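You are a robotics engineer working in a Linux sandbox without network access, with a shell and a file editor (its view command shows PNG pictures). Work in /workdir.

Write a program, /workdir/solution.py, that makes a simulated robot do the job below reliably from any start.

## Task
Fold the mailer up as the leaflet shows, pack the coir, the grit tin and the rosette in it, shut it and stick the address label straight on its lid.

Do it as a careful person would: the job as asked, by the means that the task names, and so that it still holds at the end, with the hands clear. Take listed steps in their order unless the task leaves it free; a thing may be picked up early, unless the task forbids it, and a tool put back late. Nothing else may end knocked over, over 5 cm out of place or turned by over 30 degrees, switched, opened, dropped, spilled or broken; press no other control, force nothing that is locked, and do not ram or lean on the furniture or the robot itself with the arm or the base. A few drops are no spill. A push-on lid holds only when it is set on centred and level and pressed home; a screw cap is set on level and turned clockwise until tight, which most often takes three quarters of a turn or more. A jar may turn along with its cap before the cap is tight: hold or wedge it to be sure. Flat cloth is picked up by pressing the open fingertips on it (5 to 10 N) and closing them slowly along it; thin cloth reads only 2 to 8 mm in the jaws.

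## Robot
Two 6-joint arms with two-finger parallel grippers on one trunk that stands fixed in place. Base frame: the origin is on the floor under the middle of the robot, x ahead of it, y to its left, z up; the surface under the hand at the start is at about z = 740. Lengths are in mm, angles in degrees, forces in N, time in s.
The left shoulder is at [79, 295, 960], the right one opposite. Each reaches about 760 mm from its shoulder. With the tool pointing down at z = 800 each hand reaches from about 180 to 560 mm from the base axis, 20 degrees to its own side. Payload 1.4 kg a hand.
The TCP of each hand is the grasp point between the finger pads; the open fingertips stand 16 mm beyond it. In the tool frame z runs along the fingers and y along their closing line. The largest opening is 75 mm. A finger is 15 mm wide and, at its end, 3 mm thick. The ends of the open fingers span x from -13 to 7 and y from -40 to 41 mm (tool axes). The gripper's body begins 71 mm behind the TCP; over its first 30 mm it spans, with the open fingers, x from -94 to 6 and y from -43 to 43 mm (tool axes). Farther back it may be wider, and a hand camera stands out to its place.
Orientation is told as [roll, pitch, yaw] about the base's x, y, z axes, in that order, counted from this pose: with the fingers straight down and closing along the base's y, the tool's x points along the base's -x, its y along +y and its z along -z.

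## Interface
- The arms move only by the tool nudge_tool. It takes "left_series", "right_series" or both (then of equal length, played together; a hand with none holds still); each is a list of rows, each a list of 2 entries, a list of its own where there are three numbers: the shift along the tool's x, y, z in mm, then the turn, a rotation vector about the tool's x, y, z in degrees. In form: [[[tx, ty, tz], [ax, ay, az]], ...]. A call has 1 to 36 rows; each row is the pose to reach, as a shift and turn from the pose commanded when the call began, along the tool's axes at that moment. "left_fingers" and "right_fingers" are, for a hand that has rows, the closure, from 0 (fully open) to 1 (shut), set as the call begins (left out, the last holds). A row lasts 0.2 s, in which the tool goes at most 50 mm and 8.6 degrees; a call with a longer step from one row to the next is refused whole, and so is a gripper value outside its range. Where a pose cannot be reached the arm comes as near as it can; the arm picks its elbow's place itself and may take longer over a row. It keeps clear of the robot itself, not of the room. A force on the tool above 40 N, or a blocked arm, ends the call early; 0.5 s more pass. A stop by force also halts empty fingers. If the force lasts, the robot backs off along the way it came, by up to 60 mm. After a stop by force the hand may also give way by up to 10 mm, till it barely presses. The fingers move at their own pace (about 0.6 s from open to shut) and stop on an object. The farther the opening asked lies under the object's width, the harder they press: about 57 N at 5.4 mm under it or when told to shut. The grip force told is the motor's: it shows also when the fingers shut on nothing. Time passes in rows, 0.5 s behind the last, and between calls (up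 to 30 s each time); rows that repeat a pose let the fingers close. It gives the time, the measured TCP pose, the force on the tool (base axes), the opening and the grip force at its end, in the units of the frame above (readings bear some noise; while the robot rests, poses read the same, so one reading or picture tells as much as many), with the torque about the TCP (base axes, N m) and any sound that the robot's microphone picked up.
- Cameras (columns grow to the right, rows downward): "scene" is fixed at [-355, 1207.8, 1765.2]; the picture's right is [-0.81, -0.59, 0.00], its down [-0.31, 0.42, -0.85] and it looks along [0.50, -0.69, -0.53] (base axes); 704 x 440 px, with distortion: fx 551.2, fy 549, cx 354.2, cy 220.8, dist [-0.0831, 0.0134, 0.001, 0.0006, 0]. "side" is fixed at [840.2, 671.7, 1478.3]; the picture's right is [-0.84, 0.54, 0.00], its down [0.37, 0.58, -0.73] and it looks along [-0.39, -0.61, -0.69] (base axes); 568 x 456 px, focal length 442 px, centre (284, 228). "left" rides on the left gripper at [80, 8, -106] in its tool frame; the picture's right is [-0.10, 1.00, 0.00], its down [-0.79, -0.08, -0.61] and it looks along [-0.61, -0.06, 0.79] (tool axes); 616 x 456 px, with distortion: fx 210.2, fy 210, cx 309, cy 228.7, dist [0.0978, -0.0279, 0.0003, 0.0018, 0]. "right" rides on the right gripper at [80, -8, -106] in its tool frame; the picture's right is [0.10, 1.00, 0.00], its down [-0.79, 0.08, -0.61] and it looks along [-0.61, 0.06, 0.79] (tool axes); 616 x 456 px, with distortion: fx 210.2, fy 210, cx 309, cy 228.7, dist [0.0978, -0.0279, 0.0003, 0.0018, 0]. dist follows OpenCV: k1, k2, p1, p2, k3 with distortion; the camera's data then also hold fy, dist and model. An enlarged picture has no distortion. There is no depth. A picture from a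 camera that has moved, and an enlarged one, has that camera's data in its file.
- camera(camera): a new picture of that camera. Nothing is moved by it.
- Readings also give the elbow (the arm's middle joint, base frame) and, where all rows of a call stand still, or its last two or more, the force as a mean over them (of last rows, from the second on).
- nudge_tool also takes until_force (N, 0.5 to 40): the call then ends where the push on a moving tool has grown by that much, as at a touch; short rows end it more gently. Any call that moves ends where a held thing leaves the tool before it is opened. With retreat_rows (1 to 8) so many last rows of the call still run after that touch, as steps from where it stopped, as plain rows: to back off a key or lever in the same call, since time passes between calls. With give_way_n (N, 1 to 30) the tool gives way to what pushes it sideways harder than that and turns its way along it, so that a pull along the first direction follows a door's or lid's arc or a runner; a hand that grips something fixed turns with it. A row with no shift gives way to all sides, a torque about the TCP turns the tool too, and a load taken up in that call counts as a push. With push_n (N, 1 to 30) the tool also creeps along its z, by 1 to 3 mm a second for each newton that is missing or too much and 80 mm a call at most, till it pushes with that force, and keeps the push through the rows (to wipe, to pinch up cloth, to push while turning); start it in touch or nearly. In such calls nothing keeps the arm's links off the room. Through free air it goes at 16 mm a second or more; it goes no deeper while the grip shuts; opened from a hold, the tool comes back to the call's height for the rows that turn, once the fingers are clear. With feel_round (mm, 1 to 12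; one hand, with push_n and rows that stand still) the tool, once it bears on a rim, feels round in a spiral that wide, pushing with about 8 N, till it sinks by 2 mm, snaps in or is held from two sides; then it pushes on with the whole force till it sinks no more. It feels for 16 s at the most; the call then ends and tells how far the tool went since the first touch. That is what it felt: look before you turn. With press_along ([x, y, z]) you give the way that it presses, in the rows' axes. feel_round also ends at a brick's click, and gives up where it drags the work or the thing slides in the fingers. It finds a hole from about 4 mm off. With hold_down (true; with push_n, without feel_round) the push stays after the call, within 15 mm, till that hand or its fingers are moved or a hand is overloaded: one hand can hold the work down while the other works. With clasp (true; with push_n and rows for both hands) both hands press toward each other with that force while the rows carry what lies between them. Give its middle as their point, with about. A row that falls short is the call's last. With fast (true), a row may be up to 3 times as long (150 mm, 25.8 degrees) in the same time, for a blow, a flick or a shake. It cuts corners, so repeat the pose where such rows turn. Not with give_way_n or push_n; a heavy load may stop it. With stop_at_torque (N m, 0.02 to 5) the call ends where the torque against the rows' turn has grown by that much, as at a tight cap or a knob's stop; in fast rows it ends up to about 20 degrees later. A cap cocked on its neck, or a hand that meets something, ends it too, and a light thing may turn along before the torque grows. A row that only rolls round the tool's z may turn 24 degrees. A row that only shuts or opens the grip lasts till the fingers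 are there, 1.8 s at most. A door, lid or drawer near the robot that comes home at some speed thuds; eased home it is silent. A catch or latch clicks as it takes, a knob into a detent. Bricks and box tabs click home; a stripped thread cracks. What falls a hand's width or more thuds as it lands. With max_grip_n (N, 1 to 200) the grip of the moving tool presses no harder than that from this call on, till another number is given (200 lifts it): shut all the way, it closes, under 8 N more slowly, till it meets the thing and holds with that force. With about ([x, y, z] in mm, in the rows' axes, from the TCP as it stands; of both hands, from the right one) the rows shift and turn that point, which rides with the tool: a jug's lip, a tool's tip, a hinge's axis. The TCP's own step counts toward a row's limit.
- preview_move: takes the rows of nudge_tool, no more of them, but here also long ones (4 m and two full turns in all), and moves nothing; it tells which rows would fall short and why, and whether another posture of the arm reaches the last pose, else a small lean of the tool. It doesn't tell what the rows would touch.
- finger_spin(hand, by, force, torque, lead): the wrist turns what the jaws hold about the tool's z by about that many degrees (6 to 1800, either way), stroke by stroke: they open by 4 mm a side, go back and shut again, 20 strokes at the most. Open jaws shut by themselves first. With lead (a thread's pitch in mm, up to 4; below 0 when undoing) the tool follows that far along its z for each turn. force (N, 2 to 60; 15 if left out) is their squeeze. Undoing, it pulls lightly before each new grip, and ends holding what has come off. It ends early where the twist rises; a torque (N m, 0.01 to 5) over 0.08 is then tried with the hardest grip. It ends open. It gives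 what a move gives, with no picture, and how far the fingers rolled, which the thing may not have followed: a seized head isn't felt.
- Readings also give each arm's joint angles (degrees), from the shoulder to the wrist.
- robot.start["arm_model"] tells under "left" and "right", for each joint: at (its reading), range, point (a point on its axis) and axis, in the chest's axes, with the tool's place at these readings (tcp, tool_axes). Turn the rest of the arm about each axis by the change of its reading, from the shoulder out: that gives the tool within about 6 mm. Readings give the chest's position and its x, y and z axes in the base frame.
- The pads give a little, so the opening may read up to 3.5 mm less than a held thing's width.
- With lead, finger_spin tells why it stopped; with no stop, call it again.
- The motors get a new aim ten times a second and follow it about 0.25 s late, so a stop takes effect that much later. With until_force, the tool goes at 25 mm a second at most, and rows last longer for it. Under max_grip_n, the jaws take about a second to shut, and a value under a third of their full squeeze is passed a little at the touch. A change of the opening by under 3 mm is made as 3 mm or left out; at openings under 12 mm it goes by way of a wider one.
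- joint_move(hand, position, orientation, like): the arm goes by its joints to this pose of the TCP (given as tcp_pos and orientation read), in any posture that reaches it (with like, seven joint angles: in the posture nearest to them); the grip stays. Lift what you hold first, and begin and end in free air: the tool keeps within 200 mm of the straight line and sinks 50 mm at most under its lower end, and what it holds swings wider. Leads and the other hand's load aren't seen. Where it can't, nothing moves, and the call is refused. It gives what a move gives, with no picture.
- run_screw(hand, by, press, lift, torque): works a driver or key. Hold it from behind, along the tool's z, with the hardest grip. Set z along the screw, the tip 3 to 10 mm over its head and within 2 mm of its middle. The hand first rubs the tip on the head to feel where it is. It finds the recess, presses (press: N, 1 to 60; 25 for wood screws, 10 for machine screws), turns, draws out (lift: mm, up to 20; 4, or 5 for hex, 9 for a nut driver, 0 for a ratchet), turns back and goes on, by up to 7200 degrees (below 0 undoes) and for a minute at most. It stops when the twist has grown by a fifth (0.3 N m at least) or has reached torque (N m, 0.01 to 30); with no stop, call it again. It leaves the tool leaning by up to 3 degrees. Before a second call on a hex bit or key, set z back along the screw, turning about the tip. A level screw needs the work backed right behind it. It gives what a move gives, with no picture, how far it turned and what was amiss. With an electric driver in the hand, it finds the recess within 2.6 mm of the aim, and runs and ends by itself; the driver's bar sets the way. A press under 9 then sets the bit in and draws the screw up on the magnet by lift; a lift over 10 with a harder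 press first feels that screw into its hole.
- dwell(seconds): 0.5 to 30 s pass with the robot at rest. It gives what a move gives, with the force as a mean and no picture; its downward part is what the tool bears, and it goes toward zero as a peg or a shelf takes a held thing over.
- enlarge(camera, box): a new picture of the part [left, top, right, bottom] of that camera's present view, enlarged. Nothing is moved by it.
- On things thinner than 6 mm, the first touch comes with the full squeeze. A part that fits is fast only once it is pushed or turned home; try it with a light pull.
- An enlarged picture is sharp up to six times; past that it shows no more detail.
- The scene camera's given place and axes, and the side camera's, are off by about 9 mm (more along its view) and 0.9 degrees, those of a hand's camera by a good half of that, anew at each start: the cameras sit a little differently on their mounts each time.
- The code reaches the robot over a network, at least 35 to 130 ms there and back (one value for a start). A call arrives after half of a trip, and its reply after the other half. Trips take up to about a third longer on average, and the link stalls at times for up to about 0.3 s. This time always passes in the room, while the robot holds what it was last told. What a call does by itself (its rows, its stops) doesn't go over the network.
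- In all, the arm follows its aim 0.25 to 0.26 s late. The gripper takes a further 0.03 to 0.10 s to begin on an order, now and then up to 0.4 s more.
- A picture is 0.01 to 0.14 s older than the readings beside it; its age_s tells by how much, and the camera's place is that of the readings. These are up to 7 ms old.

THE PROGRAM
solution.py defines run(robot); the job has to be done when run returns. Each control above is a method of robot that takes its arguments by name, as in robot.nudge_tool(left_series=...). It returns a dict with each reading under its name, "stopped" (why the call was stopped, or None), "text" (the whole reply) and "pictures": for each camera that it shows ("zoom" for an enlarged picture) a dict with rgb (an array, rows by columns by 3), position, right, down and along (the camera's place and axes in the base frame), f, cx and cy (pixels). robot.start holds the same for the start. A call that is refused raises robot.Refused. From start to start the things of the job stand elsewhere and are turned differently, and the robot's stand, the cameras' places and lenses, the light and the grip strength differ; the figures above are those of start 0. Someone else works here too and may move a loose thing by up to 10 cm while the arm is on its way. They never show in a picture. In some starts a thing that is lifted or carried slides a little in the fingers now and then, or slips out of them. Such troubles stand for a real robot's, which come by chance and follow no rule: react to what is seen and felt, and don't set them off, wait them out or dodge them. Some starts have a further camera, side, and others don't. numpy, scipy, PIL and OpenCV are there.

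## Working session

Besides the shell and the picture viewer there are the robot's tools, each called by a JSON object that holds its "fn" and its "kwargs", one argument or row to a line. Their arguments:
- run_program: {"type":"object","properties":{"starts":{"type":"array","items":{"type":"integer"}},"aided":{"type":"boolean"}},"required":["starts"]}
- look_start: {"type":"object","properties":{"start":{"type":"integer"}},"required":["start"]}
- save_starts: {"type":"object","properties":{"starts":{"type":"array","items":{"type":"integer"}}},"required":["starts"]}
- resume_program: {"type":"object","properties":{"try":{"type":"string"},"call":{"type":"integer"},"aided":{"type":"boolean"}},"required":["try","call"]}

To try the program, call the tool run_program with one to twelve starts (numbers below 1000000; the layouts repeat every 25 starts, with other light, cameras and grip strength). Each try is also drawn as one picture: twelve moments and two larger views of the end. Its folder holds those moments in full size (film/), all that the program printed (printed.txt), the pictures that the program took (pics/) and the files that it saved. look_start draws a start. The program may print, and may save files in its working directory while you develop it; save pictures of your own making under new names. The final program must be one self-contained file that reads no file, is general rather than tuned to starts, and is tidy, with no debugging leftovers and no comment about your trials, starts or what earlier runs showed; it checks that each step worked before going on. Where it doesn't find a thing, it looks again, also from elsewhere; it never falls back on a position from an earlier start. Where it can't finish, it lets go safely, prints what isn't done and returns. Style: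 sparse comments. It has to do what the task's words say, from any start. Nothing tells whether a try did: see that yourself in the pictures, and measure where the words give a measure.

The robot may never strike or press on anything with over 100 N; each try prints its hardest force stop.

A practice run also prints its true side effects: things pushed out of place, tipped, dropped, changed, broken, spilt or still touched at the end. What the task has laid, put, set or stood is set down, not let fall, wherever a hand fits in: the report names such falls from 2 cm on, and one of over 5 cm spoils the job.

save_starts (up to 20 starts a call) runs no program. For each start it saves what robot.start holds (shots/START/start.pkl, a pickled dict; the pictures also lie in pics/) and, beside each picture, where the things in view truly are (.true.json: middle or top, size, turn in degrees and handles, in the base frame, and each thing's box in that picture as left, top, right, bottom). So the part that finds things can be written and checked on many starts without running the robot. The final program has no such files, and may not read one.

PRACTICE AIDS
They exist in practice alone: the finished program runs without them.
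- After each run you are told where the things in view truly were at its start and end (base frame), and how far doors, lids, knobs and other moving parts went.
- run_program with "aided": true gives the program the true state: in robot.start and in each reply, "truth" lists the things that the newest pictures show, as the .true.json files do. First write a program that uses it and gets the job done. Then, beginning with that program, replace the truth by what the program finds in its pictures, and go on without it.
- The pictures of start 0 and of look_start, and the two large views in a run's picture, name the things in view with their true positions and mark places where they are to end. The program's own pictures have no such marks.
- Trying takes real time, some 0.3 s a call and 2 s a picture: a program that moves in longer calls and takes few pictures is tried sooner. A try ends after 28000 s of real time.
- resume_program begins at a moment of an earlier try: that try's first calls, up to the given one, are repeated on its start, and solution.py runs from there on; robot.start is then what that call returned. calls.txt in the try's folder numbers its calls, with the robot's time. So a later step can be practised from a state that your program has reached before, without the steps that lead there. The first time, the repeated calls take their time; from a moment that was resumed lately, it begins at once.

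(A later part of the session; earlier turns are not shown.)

```bash
cd /workdir && cat dev.py solution_play.py ed.py bs sg
```

```text
import sys, pickle, glob, os, traceback
from bot import *
from PIL import Image
np.set_printoptions(precision=1,suppress=True,linewidth=200)
FULL={'front':'front wall','back':'back wall','lid':'lid','tuck':'tuck flap'}
for k in SG: FULL.update({k+' '+a:k+' '+b for a,b in [('front ear',)*2,('back ear',)*2,('wing','lid wing'),('outer','outer wall'),('top','wall top'),('inner','inner wall')]})
def extra(r): return [l for l in r['text'].split('\n') if l and not l.startswith(('left_','right_','chest','time_s','left joints','right joints','head pan'))]
def short(n): return n if ' ' not in n else n[0].upper()+(''.join(w[0] for w in n.split()[1:]) if 'ear' in n else n.split()[1][:3])
def true_things(th,X=lambda p:p):
    def rim(c,yaw,a,b,z): return [X(vec(*c[:2],0)+rv(UP*yaw)@(u*a/2,v*b/2,740+z)) for u in np.linspace(-1,1,9) for v in np.linspace(-1,1,9) if max(abs(u),abs(v))==1]
    t=th['address label']; P=rim(t['centre']+rv(UP*(t['yaw']+90))[:,0]*37.7,t['yaw'],120,118,77)
    t=th['grit tin']; P+=rim(t['centre'],t['yaw'],100,260,9)+rim(t['centre'],t['yaw'],60,215,42)
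    return np.array(P)
class Dev(Bot):
    n=0; clicks=0; gauge=None; seen={}; done='second_side'
    def __init__(s,robot):
        s.th={}; s.note(robot.start); super().__init__(robot)
    def note(s,r):
        for t in r.get('truth',[]): s.th[t['name']]=t
        if r.get('truth'):
            s.fresh={t['name'] for t in r['truth']}
            if 'mailer' not in s.fresh and 'mailer' in s.th:
                Q,t=Mailer((0,0,0),np.eye(3),s.angles()).panels(); A,Bq=[],[]
                for n in ('front','back','left outer','right outer','lid'):
                    if 'mailer '+FULL[n] in s.fresh:
                        P=np.array(PARTS[n][3]); i=NAMES.index(n); A.append(complex(*(Q[i]@(*(P.min(0)+P.max(0))/2,0)+t[i])[:2])); Bq.append(complex(*s.th['mailer '+FULL[n]]['centre'][:2]))
                if len(A)>1 and np.std(A)>25:
                    A,Bq=np.array(A),np.array(Bq); k=((Bq-Bq.mean())*np.conj(A-A.mean())).sum(); k/=abs(k); c=Bq.mean()-k*A.mean()
                    s.th['mailer']=dict(s.th['mailer'],centre=[c.real,c.imag,741],yaw=np.degrees(np.angle(k))-90,tilt=0)
    def call(s,name,**kw):
        s.n+=1; r=super().call(name,**kw); s.note(r)
        if name=='preview_move': return r
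        f=sys._getframe(1)
        while f.f_back and f.f_code.co_filename.endswith(('bot.py','dev.py')): via=f.f_code.co_name; f=f.f_back
        notes=[e[:6]+'..'+e[e.find('(row'):][:90] if 'out of reach' in e else e[:110] for e in extra(r) if 'stops so far' not in e and (name not in ('camera','enlarge') or 'heard' in e)]
        hands=[h for h in SG if h+'_series' in kw]
        if hands or notes:
            T=s.truth() if s.gauge else Frame(380,0,0); out='%d %s:%d %s'%(s.n,f.f_code.co_name,f.f_lineno,via[:4])
            for h in hands: out+=' %s %d %d %d F %d %d %d w%.3g'%(h[0].upper(),*T.local(h,s.tip(h)).round(),*(T.axes(h).T@s.force(h)).round(),round(s.width(h),1))
            if s.gauge:
                if not hasattr(s,'told'): s.told={}
                now=s.angles()|{'x':T.o[0],'y':T.o[1],'yaw':T.yaw,'tilt':s.th['mailer']['tilt']}
                for n,a in now.items():
                    if abs(a-s.told.get(n,0))>=2: s.told[n]=a; out+=' %s=%.0f'%(short(n),a)
            t=s.th.get('address label')
            if t and 'address label' in s.fresh and s.gauge and f.f_code.co_name in ('peel','stick','press','dab'):
                F=s.seen['label'] if f.f_code.co_name=='peel' else T; now='lab %d %d %d r%.0f t%.0f %s'%(*F.local(L,s.X(t['centre'])),t['yaw']+90-F.yaw,t['tilt'],t.get('foot_top_z',''))
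                if now!=getattr(s,'lab',''): s.lab=now; out+=' '+now
            print(out,*['!! '+e for e in notes])
        return r
    def judge(s,h,cam,shift,tilt,loose,box,share):
        true=s.model() if s.gauge else box; f=sys._getframe(2)
        while f.f_code.co_filename.endswith('eye.py'): f=f.f_back
        os.makedirs('looks',exist_ok=True); pickle.dump((h,cam.rgb,cam.o,cam.R,cam.f,cam.c,cam.dist,s.box,shift,tilt,loose,true,[n for n,f in FULL.items() if 'mailer '+f in s.fresh]),open('looks/%03d.pkl'%s.n,'wb'))
        print('%d %s:%d LOOK %s q%.2f err %d %d r%.1f t%.0f'%(s.n,f.f_code.co_name,f.f_lineno,h[0].upper(),share,*(true.R.T@(box.o-true.o))[:2].round(),logR(true.R.T@box.R)[2],norm(logR(true.R.T@box.R)[:2])),' '.join('%s=%.0f/%.0f%s'%(short(n),box.A[n],true.A[n],'' if 'mailer '+FULL[n] in s.fresh else '?') for n in NAMES[1:] if loose.get(n.replace(' ','_'),0)>3 or abs(box.A[n]-true.A[n])>6 and 'mailer '+FULL[n] in s.fresh))
    def judge_thing(s,name,place,cam):
        t=s.th.get('address label' if name=='label' else name); os.makedirs('looks',exist_ok=True); pickle.dump((name,cam.rgb,cam.o,cam.R,cam.f,cam.c,cam.dist,t and s.X(t['centre'])),open('looks/%03d%s.pkl'%(s.n,name[0]),'wb'))
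        if place is None or t is None: return print(s.n,'SPY',name,place and place.o[:2])
        print(s.n,'SPY',name,'err',(place.o-s.X(t['centre']))[:2].round(1),'r%.1f'%((place.yaw-t['yaw']-90*(name=='label')-logR(s.gauge[0])[2]+90)%180-90) if name in ('coir','label') else '',t['centre'],t['tilt'])
    def true_things(s):
        import t1
        here=os.getcwd(); os.chdir('/workdir'); th=t1.things(int(here.split('start')[-1])%25); os.chdir(here)
        return true_things(th,s.X)
    def set_gauge(s,box):
        if 'mailer' not in s.th: return
        m=s.th['mailer']; Q=box.R@rv((0,0,-m['yaw']-90)); s.gauge=Q,box.o-Q@(*m['centre'][:2],740); print('gauge',box.o[:2]-m['centre'][:2],logR(Q)[2].round(1))
    def X(s,p): return s.gauge[0]@p+s.gauge[1] if s.gauge else vec(*p)
    def truth(s):
        m=s.th['mailer']; return Frame(*s.X(m['centre'])[:2],m['yaw']+90+logR(s.gauge[0])[2])
    def angles(s): return {n:s.th['mailer '+f]['now'] for n,f in FULL.items() if 'mailer '+f in s.th}
    def st(s,M,tag,h,*names,at=TIP,side=None):
        if 'mailer' not in s.th: return print(tag,h[0],M.local(h,s.tip(h,at)).round(),'F',s.force(h).round(),'w%.0f'%s.width(h))
        T=s.truth(); d=M.R.T@(T.o-M.o); full=lambda n:'mailer '+FULL.get(n,FULL.get((side or h)+' '+n))
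        A=' '.join('%s=%s'%(''.join(w[0] for w in n.split()) if ' ' in n else n[:3],'%.0f'%s.th[full(n)]['now'] if full(n) in s.fresh else '?') for n in names)
        print(tag,h[0],M.local(h,s.tip(h,at)).round().astype(int),'F',(M.axes(h).T@s.force(h)).round().astype(int),'w%.0f'%s.width(h),A,'M %.0f %.0f r%.0f t%.0f'%(*d[:2],T.yaw-M.yaw,s.th['mailer']['tilt']))
    def all(s): print('  ALL',' | '.join(f"{n} {a:.0f}" for n,a in s.angles().items() if abs(a)>2),'| M',s.truth().o[:2],'%.0f'%s.truth().yaw)
    def pic(s,cam,name=None):
        p=s.call('camera',camera=cam)['pictures'][cam]
        if name: Image.fromarray(p['rgb']).save(name+'.png')
        return p
    def zoom(s,cam,X,w,name):
        if not hasattr(s,'cams'): s.cams={}
        if cam not in s.cams: s.cams[cam]=Cam(s.pic(cam))
        c=s.cams[cam].px(X); H,W=s.cams[cam].rgb.shape[:2]; h=w*H/W; x=np.clip(c[0],w,W-w); y=np.clip(c[1],h,H-h)
        Image.fromarray(s.call('enlarge',camera=cam,box=[int(x-w),int(y-h),int(x+w),int(y+h)])['pictures']['zoom']['rgb']).save(name+'.png')
    def model(s):
        T=s.truth(); m=s.th['mailer']; box=Mailer(T.o,T.R,s.angles())
        if m['tilt'] or any(s.th.get(k,{'centre':[0,0,0]})['centre'][2]>746 for k in ('mailer','mailer front wall') if k in s.fresh and s.th[k].get('now',0)<3):
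            def off(v):
                b=Mailer(T.o+v[:3],T.R@rv(v[3:]),box.A); Q,t=b.panels(); out=[]
                for n,f in [('base',0),*FULL.items()]:
                    k='mailer '+f if f else 'mailer'
                    if k in s.fresh and n.split()[-1] in ('base','front','back','outer','inner','top'):
                        P=np.array(PARTS[n][3]); i=NAMES.index(n); out+=list(Q[i]@(*(P.min(0)+P.max(0))/2,0)+t[i]-s.X(s.th[k]['centre']))
                return np.r_[out,v*.05]
            v=least_squares(off,np.zeros(6)).x; box=Mailer(T.o+v[:3],T.R@rv(v[3:]),box.A)
        return box
    def keep(s,h,tag):
        shot=s.shot(h); pickle.dump((shot.h,shot.cam.rgb,*shot.place(s.err[h]),s.model(),[n for n,f in FULL.items() if 'mailer '+f in s.fresh]),open('/workdir/keep/%s_%s.pkl'%(os.getcwd().split('/')[-1][:3]+'%d'%s.last['time_s'],tag),'wb'))
    def keep_label(s,h,tag):
        cam=s.shot(h).view(s.err); Image.fromarray(cam.rgb).save(tag+'.png'); t=s.th['address label']
        pickle.dump((cam.rgb,cam.o,cam.R,cam.f,cam.c,cam.dist,s.pose(R),s.grip,s.box,s.model(),s.X(t['centre']),t),open('/workdir/keep/label_%s_%s.pkl'%(os.getcwd().split('/')[-1][:3],tag),'wb'))
    def __getstate__(s): return {k:v for k,v in s.__dict__.items() if k!='robot'}
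def key(r): return '/workdir/ck/%.1f_%.1f_%.1f.pkl'%(r['time_s'],*r['left_tcp_pos'][:2])
def mark(B,stage):
    B.stage=stage; os.makedirs('/workdir/ck',exist_ok=True); pickle.dump(B,open(key(B.last),'wb')); print('== %s /%d t=%.0f'%(stage,B.n,B.last['time_s']))
def begin(robot):
    sys.stdout=open('log.txt','w',buffering=1)
    if robot.start['time_s']==0: B=Dev(robot); B.stage=None; return B
    now=vec(robot.start['time_s'],*robot.start['left_tcp_pos'][:2]); far=lambda f: round(norm((vec(*map(float,f.split('/')[-1][:-4].split('_')))-now)*(.5,1,1)),2)
    fs=[f for f in glob.glob('/workdir/ck/*.pkl') if far(f)<3]
    if not fs:
        f=max([f for f in glob.glob('/workdir/ck/*.pkl') if float(f.split('/')[-1].split('_')[0])<now[0]],key=os.path.getmtime); print('older',f)
        B=pickle.load(open(f,'rb')); B.robot=robot; B.last=robot.start; B.note(robot.start); B.sync(L,R); return B
    B=pickle.load(open(min(fs,key=far),'rb')); B.robot=robot; return B
def play(robot,stages,until=None,first=None):
    B=begin(robot); stages=[(f.__name__,f) for f in stages]; names=[n for n,f in stages]
    if 'label' not in B.seen and B.stage and B.gauge: t=B.th['address label']; B.seen['label']=Frame(*B.X(t['centre'])[:2],t['yaw']+90)
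    B.stage={'fold_wings':'fold_flaps'}.get(B.stage,B.stage)
    if B.stage=='end': B.stage=B.done and names[names.index(B.done)+1]
    if first: B.stage=first
    for n,f in stages[names.index(B.stage) if B.stage else 0:]:
        mark(B,n)
        if n==until: return
        try: f(B); B.done=n
        except Failed as e: print('FAILED',e); B.all(); B.pic(L,'zL'); B.pic(R,'zR'); return
    mark(B,'end')
import sys; sys.path.insert(0,'/workdir')
from dev import *
from job import *
def run(robot): play(robot,STAGES)
import re
class Src:
    def __init__(s,f): s.f=f; s.s=open(f).read()
    def rep(s,a,b,cnt=1):
        assert a in s.s,a
        s.s=s.s.replace(a,b,cnt); s.save()
    def func(s,name,new):
        m=re.search(r'^def %s\(.*?(?=^\S|\Z)'%name,s.s,re.S|re.M); assert m,name
        s.s=s.s[:m.start()]+new.lstrip('\n')+s.s[m.end():]; s.save()
    def save(s): open(s.f,'w').write(s.s)
J,E,BOT,SEE=Src('job.py'),Src('eye.py'),Src('bot.py'),Src('see.py')
#!/bin/bash
n=${1:-$(ls /workdir/runs | tail -1 | cut -c1-3)}
for d in /workdir/runs/${n}_*; do echo "## $(basename $d) $(grep '^==' $d/log.txt | tail -1) stops:$(grep -c 'passed its limit' $d/log.txt) short:$(grep -c 'short by' $d/log.txt)"; grep -A1 "FAILED" $d/log.txt | cut -c1-330; grep -A30 Traceback $d/printed.txt | tail -4; done
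#!/bin/bash
# sg run_start from [to]
sed -n "/== $2/,/== ${3:-zzz}/p" /workdir/runs/$(ls /workdir/runs | grep "^$1\$")/log.txt | sed 's/(1 is at the shoulder)//; s/(the readings are from after.*//; s/; the commanded pose is now.*//; s/the force on the tool passed its limit/FORCE/; s/stopped in row/row/' | cut -c1-${W:-170}
```

```bash
cd /workdir && ./sg 173_start8 take_wing raise_front
```

```text
== take_wing /29 t=37
30 drag:32 trav L 13 132 93 F -6 3 0 w0 R 12 132 91 F -8 5 0 w0
31 drag:32 LOOK L q0.44 err 1 1 r-0.0 t0 
32 drag:34 go L 12 132 18 F -1 1 3 w0 R 11 132 16 F -1 1 3 w0
33 drag:35 feel L 11 133 3 F -1 0 3 w0
34 drag:35 feel L 11 133 2 F -3 1 10 w0
35 drag:35 feel R 10 132 4 F 0 0 5 w0
36 drag:35 feel R 10 132 4 F 1 0 10 w0
37 drag:40 shif L -4 125 3 F 6 1 2 w0 R 1 133 4 F 7 -1 7 w0 x=341 y=58
38 drag:40 shif L -7 126 3 F 7 1 8 w0 R 2 133 4 F 8 -2 7 w0 x=323 y=55
39 drag:42 shif L -18 128 69 F 0 1 -3 w0 R -8 141 69 F 1 1 -2 w0
40 drag:43 trav L -76 210 173 F 1 0 -2 w0 R -58 222 174 F 4 -2 0 w0
41 drag:43 LOOK L q0.43 err 0 0 r0.3 t0 
42 drag:32 trav L 1 135 93 F -5 1 0 w0 R 8 135 93 F -3 4 0 w0
43 drag:32 trav L 8 134 91 F -6 2 1 w0 R 8 136 91 F -6 3 1 w0
44 drag:32 LOOK L q0.44 err 2 1 r0.5 t0 
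45 drag:34 go L 7 134 15 F 0 -1 3 w0 R 8 137 17 F 0 0 3 w0
46 drag:35 feel L 7 135 3 F -1 -1 3 w0
47 drag:35 feel L 7 135 2 F -2 0 10 w0
48 drag:35 feel R 7 137 4 F 0 0 5 w0
49 drag:35 feel R 7 137 4 F 1 0 11 w0
50 drag:40 shif L 4 133 3 F 6 2 14 w0 R 5 137 4 F 5 -2 8 w0
51 drag:40 shif L 5 132 3 F 7 2 11 w0 R 3 138 4 F 6 -3 10 w0 x=318
52 drag:40 shif L 2 132 3 F 8 3 11 w0 R 4 137 4 F 6 -3 9 w0 x=314 y=52
53 drag:42 shif L -8 131 69 F 1 1 -3 w0 R -1 143 68 F 0 0 -3 w0 x=312
54 drag:43 trav L -63 215 173 F 2 0 -2 w0 R -53 218 175 F 4 -2 2 w0
55 drag:43 LOOK L q0.43 err 0 0 r0.5 t0 
56 approach:65 trav L 202 127 85 F -9 3 0 w74.9
57 pry:50 LOOK L q0.42 err 0 -3 r0.5 t0 
58 pry:50 go L 196 126 27 F 0 0 3 w74.9
59 pry:50 sett L 206 123 25 F -9 3 2 w74.9
60 pry:50 sett L 206 124 25 F 1 0 1 w74.9
61 pry:50 go L 201 125 14 F 0 1 2 w74.9
62 pry:50 feel L 202 126 5 F -1 0 8 w74.5
63 pry:50 feel L 202 126 5 F 3 -1 13 w74.5
64 pry:52 shif L 203 116 4 F -8 7 6 w74.9
65 pry:53 shif L 204 118 4 F 5 -1 8 w74.9
66 pry:54 shif L 203 119 1 F 1 0 20 w74.5
67 pry:57 turn L 202 117 1 F -6 2 22 w74.9
68 pry:57 turn L 202 116 1 F -6 7 22 w74.5
69 pry:58 jaws L 202 114 1 F -6 6 22 w70.2
70 pry:60 turn L 205 116 21 F 1 -6 20 w55 Lwin=38
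71 pry:61 jaws L 205 120 31 F 0 0 3 w74.9 Lwin=16 !! left h..(row 1: the arm can't take that pose from this posture; short by 0.0 mm and 4.0 degrees)
72 pry:61 shif L 204 129 37 F 9 -7 -3 w74.9
73 approach:65 trav L 201 170 98 F -11 -3 1 w46 Lwin=13 x=309
74 pinch_wing:68 LOOK L q0.46 err 0 1 r0.3 t0 Lwin=14/13
75 pinch_wing:70 go L 197 158 33 F -2 0 3 w46
76 pinch_wing:70 sett L 197 158 31 F -11 -3 4 w46
77 pinch_wing:70 feel L 197 158 22 F -8 -1 4 w45.6
78 pinch_wing:70 feel L 197 157 21 F -10 1 8 w45.6
79 pinch_wing:71 shif L 199 141 24 F -10 -4 3 w46 !! row 7 (left hand): FORCE at 40 N 
80 pinch_wing:71 jaws L 200 144 24 F 3 1 1 w2 Lwin=22 x=306 y=46
== raise_back /80 t=122
81 raise_back:98 trav R -31 36 72 F -2 4 2 w0
82 raise_back:98 go R -31 35 18 F 0 2 3 w0
83 raise_back:98 hold R -30 37 6 F -2 1 7 w0
84 raise_back:98 hold R -30 37 7 F -4 2 12 w0
85 raise_back:98 hold R -31 37 5 F -3 -2 17 w0
86 raise_back:98 hold R -32 38 4 F -4 3 25 w0
87 raise_back:99 go L 151 147 104 F -6 -3 4 w2 back=40 lid=7 Lwin=16 yaw=-0
88 raise_back:99 unho R -27 34 33 F -1 -1 -4 w0
89 raise_back:100 go L 156 146 102 F -9 0 2 w2 R -15 36 41 F -4 4 1 w0 lid=5 x=387 y=-1 yaw=4
90 raise_back:100 go R -17 34 16 F 0 0 2 w0
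91 raise_back:100 hold R -18 35 5 F -2 1 8 w0
92 raise_back:100 hold R -18 35 6 F -3 0 12 w0
93 raise_back:100 hold R -19 35 4 F -1 -1 18 w0
94 raise_back:100 hold R -20 36 3 F -3 0 23 w0
95 raise_back:101 go L 52 149 123 F 4 6 7 w2 back=73
96 raise_back:101 unho R -25 42 27 F 4 -3 -2 w0 lid=36 y=-3
97 raise_back:102 go R -19 208 131 F 0 -1 -3 w0
98 raise_back:103 go L -26 149 76 F 0 2 7 w1.6 R 82 208 132 F -8 2 0 w0 lid=41 Lwin=23 x=383 y=-6 yaw=-1
== crease_back /98 t=160
99 crease_back:108 LOOK R q0.37 err 4 -2 r0.3 t0 back=111/73? lid=40/41 Lwin=-10/23
100 crease_back:111 go R 10 52 62 F -7 5 4 w0 back=132 lid=18 Lwin=11 x=395 y=-9 yaw=-4
101 crease_back:113 go L -46 152 79 F 0 1 -1 w0 R -1 52 48 F 1 -1 5 w0 back=142 lid=34 Lwin=-1 Rbe=-11 y=-11 !! row 6 (left hand): the held thing left the tool
102 crease_back:113 go L -53 134 68 F 1 1 4 w0 R -10 53 33 F 2 -2 28 w0 back=149 lid=43 Lbe=-26 Rbe=-26
103 crease_back:113 go L -55 134 64 F 0 2 4 w0 R -13 55 25 F 2 -2 33 w0 back=152 lid=39 Rbe=-38
104 crease_back:113 go L -55 134 64 F 0 2 4 w0 R -16 56 20 F 1 -2 33 w0 back=158 lid=31 Rbe=-58
105 crease_back:113 go L -55 134 64 F 0 2 4 w0 R -16 56 15 F -1 0 33 w0 back=163 lid=25 Rbe=-77
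106 crease_back:114 go L -19 139 84 F -5 -2 2 w0 Lbe=-79 Rbe=-79
107 crease_back:115 go L -37 131 94 F 1 -1 -4 w0 R 6 51 58 F -4 2 0 w0 back=136 Lbe=-43 Rbe=-42 x=404 y=-6
108 crease_back:115 go R 83 228 125 F 7 -2 -1 w0 Lwin=1
109 crease_back:116 go L 38 134 138 F -7 -1 0 w0
== raise_front /109 t=183
```

```bash
cd /workdir && ./sg 173_start11 raise_back zzz
```

```text
== raise_back /113 t=161
114 raise_back:98 trav R -38 26 71 F -1 1 1 w0
115 raise_back:98 go R -40 26 16 F 1 1 2 w0
116 raise_back:98 hold R -39 28 3 F -1 1 7 w0
117 raise_back:98 hold R -39 28 4 F -4 1 12 w0
118 raise_back:98 hold R -41 29 2 F -2 1 19 w0
119 raise_back:98 hold R -41 29 2 F -4 -1 22 w0
120 raise_back:99 go L 150 138 101 F -5 -4 4 w2 back=40 lid=8 Lwin=17 x=311
121 raise_back:99 unho R -37 26 28 F 0 -1 -4 w0 lid=4
122 raise_back:100 go L 152 139 101 F -7 -3 1 w2 R -23 20 46 F -4 5 1 w0 x=382 yaw=3
123 raise_back:100 go R -25 23 18 F 0 -2 2 w0
124 raise_back:100 hold R -26 25 3 F 0 0 4 w0
125 raise_back:100 hold R -26 25 3 F -5 4 12 w0
126 raise_back:100 hold R -27 26 1 F -5 -1 23 w0
127 raise_back:101 go L 44 140 123 F 0 10 11 w2 back=88 lid=21 Lwin=4 x=384
128 raise_back:101 unho R -35 30 22 F 3 -5 -4 w0 back=91 lid=18 y=44
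129 raise_back:102 go R -19 197 131 F 1 -1 -4 w0 yaw=0
130 raise_back:103 go L -32 142 83 F -6 12 9 w2.1 R 68 192 131 F -2 0 0 w0 lid=11 Lwin=-4 x=381 y=36
== crease_back /130 t=198
131 crease_back:108 LOOK R q0.40 err 1 -2 r-0.9 t0 back=136/91? lid=12/11 Lwin=-10/-4
132 crease_back:111 go R 23 54 58 F -8 6 1 w0 back=136 Lbe=-2 Rbe=-2 yaw=-2
133 crease_back:113 go L -32 140 85 F -10 21 9 w2 R 4 55 46 F 5 1 12 w0 back=143 lid=-1 Lbe=-12 Lwin=-7 Rbe=-12 x=399 y=32 yaw=-5
134 crease_back:113 go L -41 139 75 F -12 25 16 w2.1 R -3 56 35 F 7 1 24 w0 back=150 lid=-6 Lbe=-29 Rbe=-29
135 crease_back:113 go L -44 140 70 F -11 22 16 w2.1 R -7 58 27 F 3 3 28 w0 back=155 lid=-11 Rbe=-44 x=401
136 crease_back:113 go L -45 140 65 F -3 15 3 w2.1 R -9 58 21 F 3 0 28 w0 back=162 lid=-19 Rbe=-71
137 crease_back:113 go L -43 141 64 F -3 13 2 w2.1 R -11 58 18 F 2 2 28 w0 Rbe=-78
138 crease_back:114 go L -36 143 70 F -2 4 6 w2 lid=-30 Lwin=-4 !! row 4 (left hand): FORCE at 40 N 
139 crease_back:115 go L -26 142 94 F 0 0 -5 w2 R 76 22 83 F -5 9 0 w0 back=134 lid=-9 Lbe=-41 Lwin=14 Rbe=-41 x=351 y=25 yaw=-19
140 crease_back:115 go R 192 169 164 F 3 -3 -2 w0
141 crease_back:116 go L 54 161 136 F -6 -2 0 w2 Lout=4 x=366 y=20 yaw=-10 tilt=10
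== raise_front /141 t=218
[380.  60. 740.] 28 -7.800000000000001
142 raise_front:144 go L 149 144 108 F -8 0 1 w2 lid=-18 Lbe=-32 Lwin=-4 Lout=1 x=421 y=37 yaw=41 tilt=15
143 raise_front:147 trav R -173 110 219 F 6 3 2 w74.3 back=73
144 raise_front:147 trav R -175 110 206 F 5 2 1 w74.3
145 raise_front:147 LOOK R q0.45 err -1 -3 r-0.4 t0 back=75/73 lid=-21/-18 Lbe=-42/-32 Lwin=7/-4
edge 66.17492466197007
146 take_front:137 trav R -103 65 130 F 0 0 4 w74.3
147 take_front:137 trav R -103 58 120 F -1 1 3 w74.3
148 take_front:137 sett R -104 54 119 F 0 0 2 w74.3
149 take_front:137 sett R -104 54 118 F 6 2 -1 w74.3
150 take_front:137 go R -90 60 51 F -6 -1 2 w74.3
151 take_front:138 insi R -89 59 60 F 1 1 -4 w45.4 y=39 tilt=20
152 take_front:138 insi R -87 59 73 F 1 0 -2 w23.2 front=9 x=426 y=42 tilt=25 !! row 3 (right hand): the held thing left the tool
153 take_front:138 insi R -87 59 76 F -4 -1 2 w23.1 tilt=27
154 take_front:138 insi R -73 58 89 F -4 -1 3 w2.2 front=34 lid=-16 Lbe=-29
155 raise_front:152 jaws L 145 141 105 F -3 0 0 w36 Lwin=0 x=424
156 raise_front:152 go L 168 172 123 F -8 0 2 w36 back=87 Rbe=-12
157 raise_front:154 go R -64 60 37 F -8 -1 3 w2.1 front=90 Lbe=-32 Rbe=-23 Rout=2 x=429 y=50 tilt=4
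158 approach:65 trav L 25 217 164 F 5 -3 1 w0
159 approach:65 trav L 29 211 169 F -3 3 -2 w0
160 raise_front:157 LOOK L q0.33 err -1 -2 r-0.8 t3 front=94/91 back=82/85 lid=-14/-14? Lwin=13/0 Rbe=-41/-23
== first_ears /160 t=252
161 tow:163 go R -62 58 36 F 5 -3 -1 w2 front=94 back=85 x=376 y=62 yaw=5
162 first_ears:246 hold R -63 59 30 F 1 0 8 w2 tilt=2
163 first_ears:246 hold R -62 60 30 F 2 0 12 w2
164 first_ears:246 hold R -61 60 28 F 1 -4 15 w2
165 first_ears:246 hold R -61 60 27 F 2 -4 17 w2 tilt=0
166 approach:65 trav L -42 211 169 F -6 -2 -1 w0
167 first_ears:246 LOOK L q0.43 err 2 1 r0.0 t0 front=89/96 Lwin=13/0 Rbe=-41/-23
168 fold_ear:179 trav L 48 206 110 F -6 -2 1 w0
169 fold_ear:179 go L 132 119 24 F 10 1 -4 w0
170 fold_ear:180 go L 75 62 42 F -7 1 3 w0 front=97 back=60 lid=-13 Lbe=172
171 fold_ear:181 go L 36 103 104 F 1 1 -4 w0 Lbe=92
172 fold_ear:182 LOOK L q0.37 err 0 1 r-0.3 t0 front=89/96 lid=-19/-13 Lbe=91/92 Lwin=13/0
173 fold_ear:179 trav L -80 155 107 F 3 -2 -2 w0 back=72 Rbe=-14
174 fold_ear:179 trav L -84 156 111 F 5 -1 0 w0
175 fold_ear:179 go L -88 155 37 F 0 1 3 w0
176 fold_ear:180 go L -84 66 33 F 3 0 -2 w0 back=76 Lfe=23 Rbe=-20 x=385 y=57 yaw=0
177 fold_ear:181 go L -33 97 108 F 1 -1 -4 w0 front=94 Lfe=9 y=63 yaw=3
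178 fold_ear:182 LOOK L q0.39 err 1 -1 r-0.6 t0 Lfe=9/9 Lbe=92/92 Lwin=13/0
179 fold_ear:179 trav L -78 152 113 F 5 -2 0 w0
180 fold_ear:179 go L -79 152 37 F -1 0 3 w0
181 fold_ear:180 go L -82 71 30 F 3 2 -2 w0 Lfe=31 Rbe=-22 x=394 y=56 yaw=0
182 fold_ear:181 go L -26 104 104 F 0 -1 -4 w0 Lfe=13 y=58
183 fold_ear:182 LOOK L q0.40 err 1 0 r-0.1 t0 Lfe=13/13 Lbe=91/91 Lwin=13/0
184 fold_ear:179 trav L -80 152 112 F 5 -1 -1 w0
185 fold_ear:179 go L -82 154 37 F 0 0 3 w0
186 fold_ear:180 go L -81 74 31 F 3 4 -2 w0 Lfe=32 x=398 y=53
187 fold_ear:181 go L -19 102 106 F 0 -1 -4 w0 Lfe=16 y=56
188 fold_ear:182 LOOK L q0.40 err 1 -1 r-0.4 t0 Lfe=16/16 Lbe=91/91 Lwin=13/1
FAILED the left front ear does not stay in
  ALL front 93 | back 78 | lid -13 | left front ear 16 | left back ear 91 | right back ear -22 | M [397.9  56.4] 1
```

```bash
cd /workdir && ls runs/173_start8 runs/173_start8/film; sed -n 76,84p runs/173_start8/calls.txt | cut -c1-300; grep -n "^79 " runs/173_start8/log.txt; grep -h "pinch_wing:7[01]" runs/17[23]_*/log.txt | grep -v "go \|sett" | cut -c1-150
```

```text
runs/173_start8:
calls.txt
film
film.png
log.txt
looks
pics
printed.txt
solution.py
zL.png
zR.png

runs/173_start8/film:
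00_0s.png
01_19s.png
02_43s.png
03_60s.png
04_86s.png
05_107s.png
06_139s.png
07_165s.png
08_247s.png
09_322s.png
10_441s.png
11_520s.png
76 115.8 s nudge_tool
77 117.4 s nudge_tool
78 118.6 s nudge_tool
79 120.6 s nudge_tool
80 122.2 s nudge_tool
81 125.5 s nudge_tool
82 126.9 s nudge_tool
83 128.5 s nudge_tool
84 129.7 s nudge_tool
69:79 pinch_wing:71 shif L 199 141 24 F -10 -4 3 w46 !! stopped in row 7 (left hand): the force on the tool passed its limit at 40 N (the readings are from after the 
78 pinch_wing:70 feel L 199 155 20 F -9 -1 4 w45.4
79 pinch_wing:70 feel L 199 155 20 F -2 3 6 w45.4
80 pinch_wing:71 shif L 199 126 21 F -7 0 2 w45.5
81 pinch_wing:71 jaws L 199 126 25 F -6 0 3 w2 Lwin=33 y=26
99 pinch_wing:70 feel L 200 152 21 F -9 -1 4 w45.4
100 pinch_wing:70 feel L 201 152 20 F -5 2 8 w45.4
101 pinch_wing:71 shif L 201 133 22 F -7 -2 1 w45.5 !! stopped in row 7 (left hand): the force on the tool passed its limit at 40 N (the readings are 
102 pinch_wing:71 jaws L 200 136 27 F -7 -2 3 w2.1 Lwin=29 y=56
97 pinch_wing:70 feel L 197 154 21 F -6 -1 4 w45.6 !! head pan, tilt: [-6.6, 59.1]
98 pinch_wing:70 feel L 197 154 21 F -6 2 7 w45.6 !! head pan, tilt: [-6.6, 59.1]
99 pinch_wing:71 shif L 196 127 22 F 1 6 3 w45.6 !! head pan, tilt: [-6.6, 59.1]
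100 pinch_wing:71 jaws L 196 129 25 F 1 2 3 w2.2 Lwin=32 y=35 !! head pan, tilt: [-6.6, 59.1]
78 pinch_wing:70 feel L 199 155 23 F -9 -1 5 w45.9
79 pinch_wing:70 feel L 199 155 23 F -1 4 7 w45.5
80 pinch_wing:71 shif L 199 137 24 F -6 -1 1 w45.9 !! stopped in row 7 (left hand): the force on the tool passed its limit at 40 N (the readings are f
81 pinch_wing:71 jaws L 199 140 29 F 5 2 1 w2.3 Lwin=28 x=280 y=23
110 pinch_wing:70 feel R 195 156 21 F 0 1 1 w45.4
111 pinch_wing:70 feel R 195 155 21 F 0 4 5 w45.4
112 pinch_wing:71 shif R 194 127 22 F 5 7 2 w45.4
113 pinch_wing:71 jaws R 193 129 25 F -7 -1 4 w2.1 Rwin=32 x=317 y=-51
92 pinch_wing:70 feel L 201 154 24 F -9 -1 5 w45.8
93 pinch_wing:70 feel L 201 154 24 F -9 1 8 w45.8
94 pinch_wing:71 shif L 201 128 24 F 7 13 8 w45.9
95 pinch_wing:71 jaws L 201 130 28 F 6 3 1 w1.9 Lwin=31 x=310 y=52
77 pinch_wing:70 feel L 196 158 22 F -6 0 4 w45.6
78 pinch_wing:70 feel L 196 158 22 F -2 3 7 w45.6
79 pinch_wing:71 shif L 196 132 22 F 4 8 5 w45.6
80 pinch_wing:71 jaws L 197 128 26 F -2 2 3 w2 Lwin=32 y=46
110 pinch_wing:70 feel L 199 154 21 F -9 -1 4 w45.9
111 pinch_wing:70 feel L 200 154 20 F -9 0 8 w45.8
112 pinch_wing:71 shif L 200 127 21 F 4 9 6 w45.9
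113 pinch_wing:71 jaws L 200 128 26 F 6 3 1 w2 Lwin=31 y=48
81 pinch_wing:70 feel L 196 156 21 F -4 -1 3 w45.9
82 pinch_wing:70 feel L 196 155 21 F -8 0 7 w45.9
83 pinch_wing:71 shif L 196 129 21 F 1 4 4 w45.9
84 pinch_wing:71 jaws L 195 132 26 F -5 0 5 w1.9 Lwin=32 y=38
79 pinch_wing:70 feel L 198 155 23 F -4 1 4 w45.5
80 pinch_wing:70 feel L 198 155 23 F -9 1 8 w45.9
81 pinch_wing:71 shif L 197 136 24 F -9 -1 1 w45.9 !! stopped in row 7 (left hand): the force on the tool passed its limit at 40 N (the readings are f
82 pinch_wing:71 jaws L 197 137 30 F 0 0 1 w2 Lwin=31 y=11
106 pinch_wing:70 feel L 198 156 24 F -5 0 3 w45.4
107 pinch_wing:70 feel L 198 156 24 F -7 1 8 w45.4
108 pinch_wing:71 shif L 198 129 25 F 8 14 8 w45.6
109 pinch_wing:71 jaws L 198 127 29 F -4 0 2 w2.1 Lwin=33 y=52
68 pinch_wing:70 feel L 200 154 22 F -8 -2 3 w46
69 pinch_wing:70 feel L 200 154 20 F -6 1 6 w45.6
70 pinch_wing:71 shif L 201 136 21 F -10 -3 2 w46 !! stopped in row 7 (left hand): the force on the tool passed its limit at 40 N (the readings are fr
71 pinch_wing:71 jaws L 201 135 26 F -8 -2 3 w2 Lwin=29 y=81
77 pinch_wing:70 feel L 197 158 22 F -8 -1 4 w45.6
78 pinch_wing:70 feel L 197 157 21 F -10 1 8 w45.6
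79 pinch_wing:71 shif L 199 141 24 F -10 -4 3 w46 !! stopped in row 7 (left hand): the force on the tool passed its limit at 40 N (the readings are fr
80 pinch_wing:71 jaws L 200 144 24 F 3 1 1 w2 Lwin=22 x=306 y=46
```

```bash
cd /workdir && ./sg 173_start20 raise_back first_side
```

```text
== raise_back /82 t=123
83 raise_back:98 trav R -38 33 70 F -1 5 0 w0
84 raise_back:98 go R -39 33 15 F 0 -1 3 w0
85 raise_back:98 hold R -37 34 5 F -2 1 9 w0
86 raise_back:98 hold R -39 34 4 F -5 -1 24 w0
87 raise_back:99 go L 145 144 109 F -9 -3 0 w2 back=43 lid=3 Lwin=17
88 raise_back:99 unho R -34 30 29 F -1 -3 -3 w0 tilt=2
89 raise_back:100 go L 148 141 110 F -8 1 1 w2 R -27 37 43 F -5 3 3 w0 back=40 x=399 y=-41 yaw=4
90 raise_back:100 go R -27 35 19 F 0 1 4 w0
91 raise_back:100 hold R -28 36 5 F -1 0 6 w0 back=46 lid=0 x=403 tilt=0
92 raise_back:100 hold R -28 36 5 F -3 1 12 w0
93 raise_back:100 hold R -29 37 3 F -4 0 24 w0
94 raise_back:101 go L 32 146 125 F 2 6 7 w2 back=99 lid=8 Lwin=3
95 raise_back:101 unho R -39 42 25 F 4 -4 -3 w0
96 raise_back:102 go R -36 209 130 F 0 0 -3 w0
97 raise_back:103 go L -31 146 85 F 1 1 6 w2 R 54 209 130 F -7 1 0 w0 Lwin=-6 x=399 y=-49
== crease_back /97 t=158
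98 crease_back:108 LOOK R q0.27 err 0 -2 r0.2 t0 back=136/101? lid=9/6? Lwin=-5/-6
99 crease_back:111 go R 23 54 57 F -5 3 1 w0 back=137 Lbe=-3 Rbe=-3
100 crease_back:113 go L -27 146 89 F -4 5 -1 w2 R 10 53 44 F 3 -1 14 w0 back=142 lid=-3 Lbe=-10 Lwin=-10 Rbe=-10 x=401 y=-53
101 crease_back:113 go L -34 146 79 F -5 10 11 w2 R 1 54 34 F 5 0 27 w0 back=149 lid=-8 Lbe=-26 Rbe=-26
102 crease_back:113 go L -35 145 75 F -8 12 12 w2 R -2 55 27 F 4 -1 31 w0 back=152 lid=-11 Lbe=-36 Rbe=-36
103 crease_back:113 go L -37 146 72 F -3 5 2 w2 R -5 56 22 F 4 -1 33 w0 back=156 lid=-16 Rbe=-53
104 crease_back:113 go L -38 147 68 F 1 -1 -2 w2 R -6 58 16 F -1 -1 31 w0 back=162 lid=-23 Rbe=-74
105 crease_back:114 go L -10 149 82 F -11 -6 -5 w3.6 lid=-53 Lbe=-79 Rbe=-79 yaw=1
106 crease_back:115 go L -18 148 99 F 2 -2 -6 w2 R 25 44 61 F -8 4 1 w0 back=137 lid=-15 Lbe=-42 Lwin=2 Rbe=-42 x=398 y=-56
107 crease_back:115 go R 102 220 131 F -8 0 0 w0
108 crease_back:116 go L 63 147 142 F -7 -1 0 w2 lid=-18 x=413 y=-59 yaw=8 tilt=3
== raise_front /108 t=196
[380. -20. 740.] 16 -20.2
109 raise_front:144 go L 128 148 116 F -9 0 2 w2 lid=-35 x=402 y=-26 yaw=19 tilt=1
110 raise_front:147 trav R -113 192 194 F 5 2 2 w74.9 back=74
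111 raise_front:147 LOOK R q0.42 err 0 -1 r-0.3 t1 back=73/74 lid=-32/-35 Lwin=3/3
edge 2.493422812893755
112 raise_front:149 go L 137 138 140 F -1 0 -4 w2 lid=-31 Lwin=-3 yaw=23 tilt=6
113 raise_front:147 trav R -108 196 194 F -6 -4 -2 w74.9
114 raise_front:147 LOOK R q0.46 err -1 -1 r-0.4 t1 front=0/1? back=73/74 lid=-31/-31 Lwin=-3/-3
edge 26.979122026584037
115 raise_front:149 go L 139 127 167 F 1 0 -4 w2 Lwin=-9 x=408 y=-21 yaw=27 tilt=10
116 raise_front:147 trav R -128 190 195 F -5 -3 -1 w74.9
117 raise_front:147 LOOK R q0.45 err -1 -2 r-0.5 t0 front=1/1? back=72/74 lid=-29/-31 Lwin=-8/-9
edge 39.76078358222833
118 take_front:137 trav R -113 57 94 F 0 1 3 w74.9
119 take_front:137 sett R -113 54 95 F -3 0 3 w74.9
120 take_front:137 sett R -112 54 93 F -5 0 1 w74.9
121 take_front:137 go R -96 48 27 F -2 1 3 w74.9
122 take_front:138 insi R -100 53 39 F 0 0 -4 w45.2 front=2 Rout=3 x=412 y=-16 tilt=13
123 take_front:138 insi R -104 56 55 F -1 -1 -3 w25.1 front=13 lid=-36 Rout=5 Rtop=2 x=418 y=-12 tilt=16
124 take_front:138 insi R -93 60 72 F 0 0 -3 w6.6 front=40 lid=-39 x=423 y=-9
125 raise_front:152 jaws L 123 124 167 F 1 0 -3 w36 lid=-28 Lwin=-3
126 raise_front:152 go L 153 141 181 F 6 -1 0 w36 back=98 Rout=2 x=416 y=-14 yaw=31 !! left h..(row 3: joint 4 at its end ; short by 9.0 mm and 1.0 degrees)
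127 raise_front:154 go R -74 54 42 F -3 -1 9 w6.9 front=83 back=88 Lbe=-38 Rbe=-33 x=431 y=-1 yaw=26 tilt=0
128 approach:65 trav L -51 215 172 F 4 -2 1 w0
129 raise_front:157 LOOK L q0.45 err 0 1 r-0.0 t0 front=85/83 back=88/88 lid=-27/-26 Lwin=5/-2? Rbe=-41/-33
130 approach:65 trav L -15 224 171 F -5 2 -1 w0
131 raise_front:157 LOOK L q0.49 err 2 1 r0.1 t0 front=85/83 back=88/88 lid=-27/-26? Lwin=6/-2 Rbe=-41/-33
== first_ears /131 t=238
132 tow:163 go R -77 53 42 F 4 0 9 w7.3 x=386 y=-42 yaw=8
133 first_ears:246 hold R -77 53 41 F 3 2 10 w7.3
134 first_ears:246 hold R -76 56 39 F 3 -1 15 w7.3
135 first_ears:246 hold R -76 56 37 F 3 -3 13 w6.9
136 first_ears:246 hold R -77 57 35 F 4 -5 13 w6.9
137 approach:65 trav L -42 213 171 F -4 3 -3 w0
138 first_ears:246 LOOK L q0.48 err -2 0 r-0.4 t0 Lwin=6/-2 Rbe=-41/-33
139 fold_ear:179 trav L 41 209 112 F -1 -1 2 w0
140 fold_ear:179 go L 121 119 23 F 8 -2 -4 w0
141 fold_ear:180 go L 65 61 44 F -6 4 4 w0 back=79 Lbe=172
142 fold_ear:181 go L 28 102 106 F 0 0 -4 w0 Lbe=90
143 fold_ear:182 LOOK L q0.46 err 0 3 r-0.2 t0 Lbe=91/90 Lwin=6/-2
144 fold_ear:179 trav L -90 159 112 F 2 -1 -2 w0 back=81
145 fold_ear:179 go L -95 160 38 F 0 1 3 w0
146 fold_ear:180 go L -58 67 36 F 8 1 1 w0 front=81 Lfe=172 x=382 yaw=10
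147 fold_ear:181 go L -21 102 107 F -1 -1 -3 w0 Lfe=92
148 fold_ear:182 LOOK L q0.44 err 1 1 r-0.3 t0 Lfe=92/92 Lbe=90/90 Lwin=6/-2
149 fold_ears:188 trav L -39 140 153 F 4 -4 0 w0
150 approach:65 trav L -53 218 170 F 0 0 -4 w0
151 stand_walls:193 LOOK L q0.47 err 1 1 r-0.3 t0 front=83/82 back=82/81 lid=-26/-26? Lfe=94/92 Lbe=91/90 Rbe=-40/-34
152 stand_walls:195 go R -66 59 34 F -3 -2 11 w3.6 front=92 Rbe=-36 x=373 y=-54 yaw=5
153 stand_walls:198 trav L 136 223 125 F -7 -1 1 w0
154 stand_walls:198 go L 109 223 124 F 3 -2 -3 w0 back=92 Lwin=3
155 approach:65 trav L -59 225 172 F 5 -1 0 w0 lid=-15
156 stand_walls:193 LOOK L q0.48 err 1 2 r0.2 t1 front=94/92 back=92/92 lid=-18/-15 Lfe=94/92 Lbe=91/90?
157 stand_walls:195 go R -68 57 32 F 4 -1 9 w2 x=370 y=-56
158 approach:65 trav L -50 220 172 F -1 0 0 w0
159 stand_walls:193 LOOK L q0.51 err -2 0 r0.1 t0 front=93/92 back=92/92 lid=-17/-15 Lfe=93/92 Lbe=91/90?
160 stand_walls:195 go R -70 56 32 F 3 -1 11 w2 front=88 yaw=7
161 approach:65 trav L -53 218 171 F 6 -1 1 w0
162 stand_walls:193 LOOK L q0.51 err -2 0 r-0.5 t0 front=89/88 back=92/92 lid=-16/-15 Lfe=93/92 Lbe=91/90?
163 approach:65 trav L -19 133 111 F -1 5 1 w45.5
164 hold_ears:206 LOOK L q0.46 err 0 0 r-0.4 t0 Lfe=91/92 Lbe=92/90
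165 hold_ears:207 go L -2 107 15 F -2 0 3 w45.5
166 hold_ears:207 sett L 1 108 13 F -3 3 3 w45.5
167 hold_ears:207 sett L 2 106 13 F -2 4 2 w45.5
168 hold_ears:208 go L 6 97 13 F -2 5 2 w19.5
169 hold_ears:208 sett L 2 100 12 F 3 -4 -2 w19.5
170 hold_ears:208 sett L 2 100 12 F 1 -1 -4 w19.5
171 hold_ears:208 jaws L 2 99 12 F 0 1 -1 w2.3 Lfe=89
172 first_ears:247 unho R -68 54 38 F -5 7 3 w2.3 Lfe=91 x=367 yaw=5
173 let_go:211 jaws R -77 54 37 F -4 3 1 w30.4
174 let_go:211 leav R -73 58 142 F 0 -1 -3 w30.4
== second_ears /174 t=324
175 approach:65 trav R -52 216 170 F -4 -2 0 w0
176 second_ears:249 LOOK R q0.46 err -1 0 r0.3 t0 
177 tow:163 go L 2 101 12 F 1 -4 0 w2 x=340 y=20
178 approach:65 trav R -58 215 169 F 5 1 0 w0
179 second_ears:250 LOOK R q0.50 err -1 -1 r-0.2 t1 
180 fold_ear:179 trav R 40 210 109 F -6 -1 1 w0
181 fold_ear:179 go R 120 122 18 F 10 0 -4 w0
182 fold_ear:180 go R 52 68 40 F -5 1 2 w0 Rbe=170 x=349 y=23 yaw=7
183 fold_ear:181 go R 17 107 103 F 1 -1 -5 w0 Rbe=88 x=345
184 fold_ear:182 LOOK R q0.42 err 1 1 r-0.7 t1 Rbe=88/88
185 fold_ear:179 trav R -85 153 109 F -1 0 -2 w0
186 fold_ear:179 go R -88 153 35 F 0 0 4 w0
187 fold_ear:180 go R -50 62 32 F 6 -1 -3 w0 Rfe=168 x=334 y=19 yaw=1
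188 fold_ear:181 go R -5 94 103 F 1 0 -4 w0 Lfe=89 Rfe=87 Rbe=75
189 fold_ear:182 LOOK R q0.45 err 0 0 r-0.6 t0 Rfe=86/87 Rbe=90/75
190 fold_ears:188 trav R -42 137 150 F 4 -2 1 w0
== first_side /190 t=364
```

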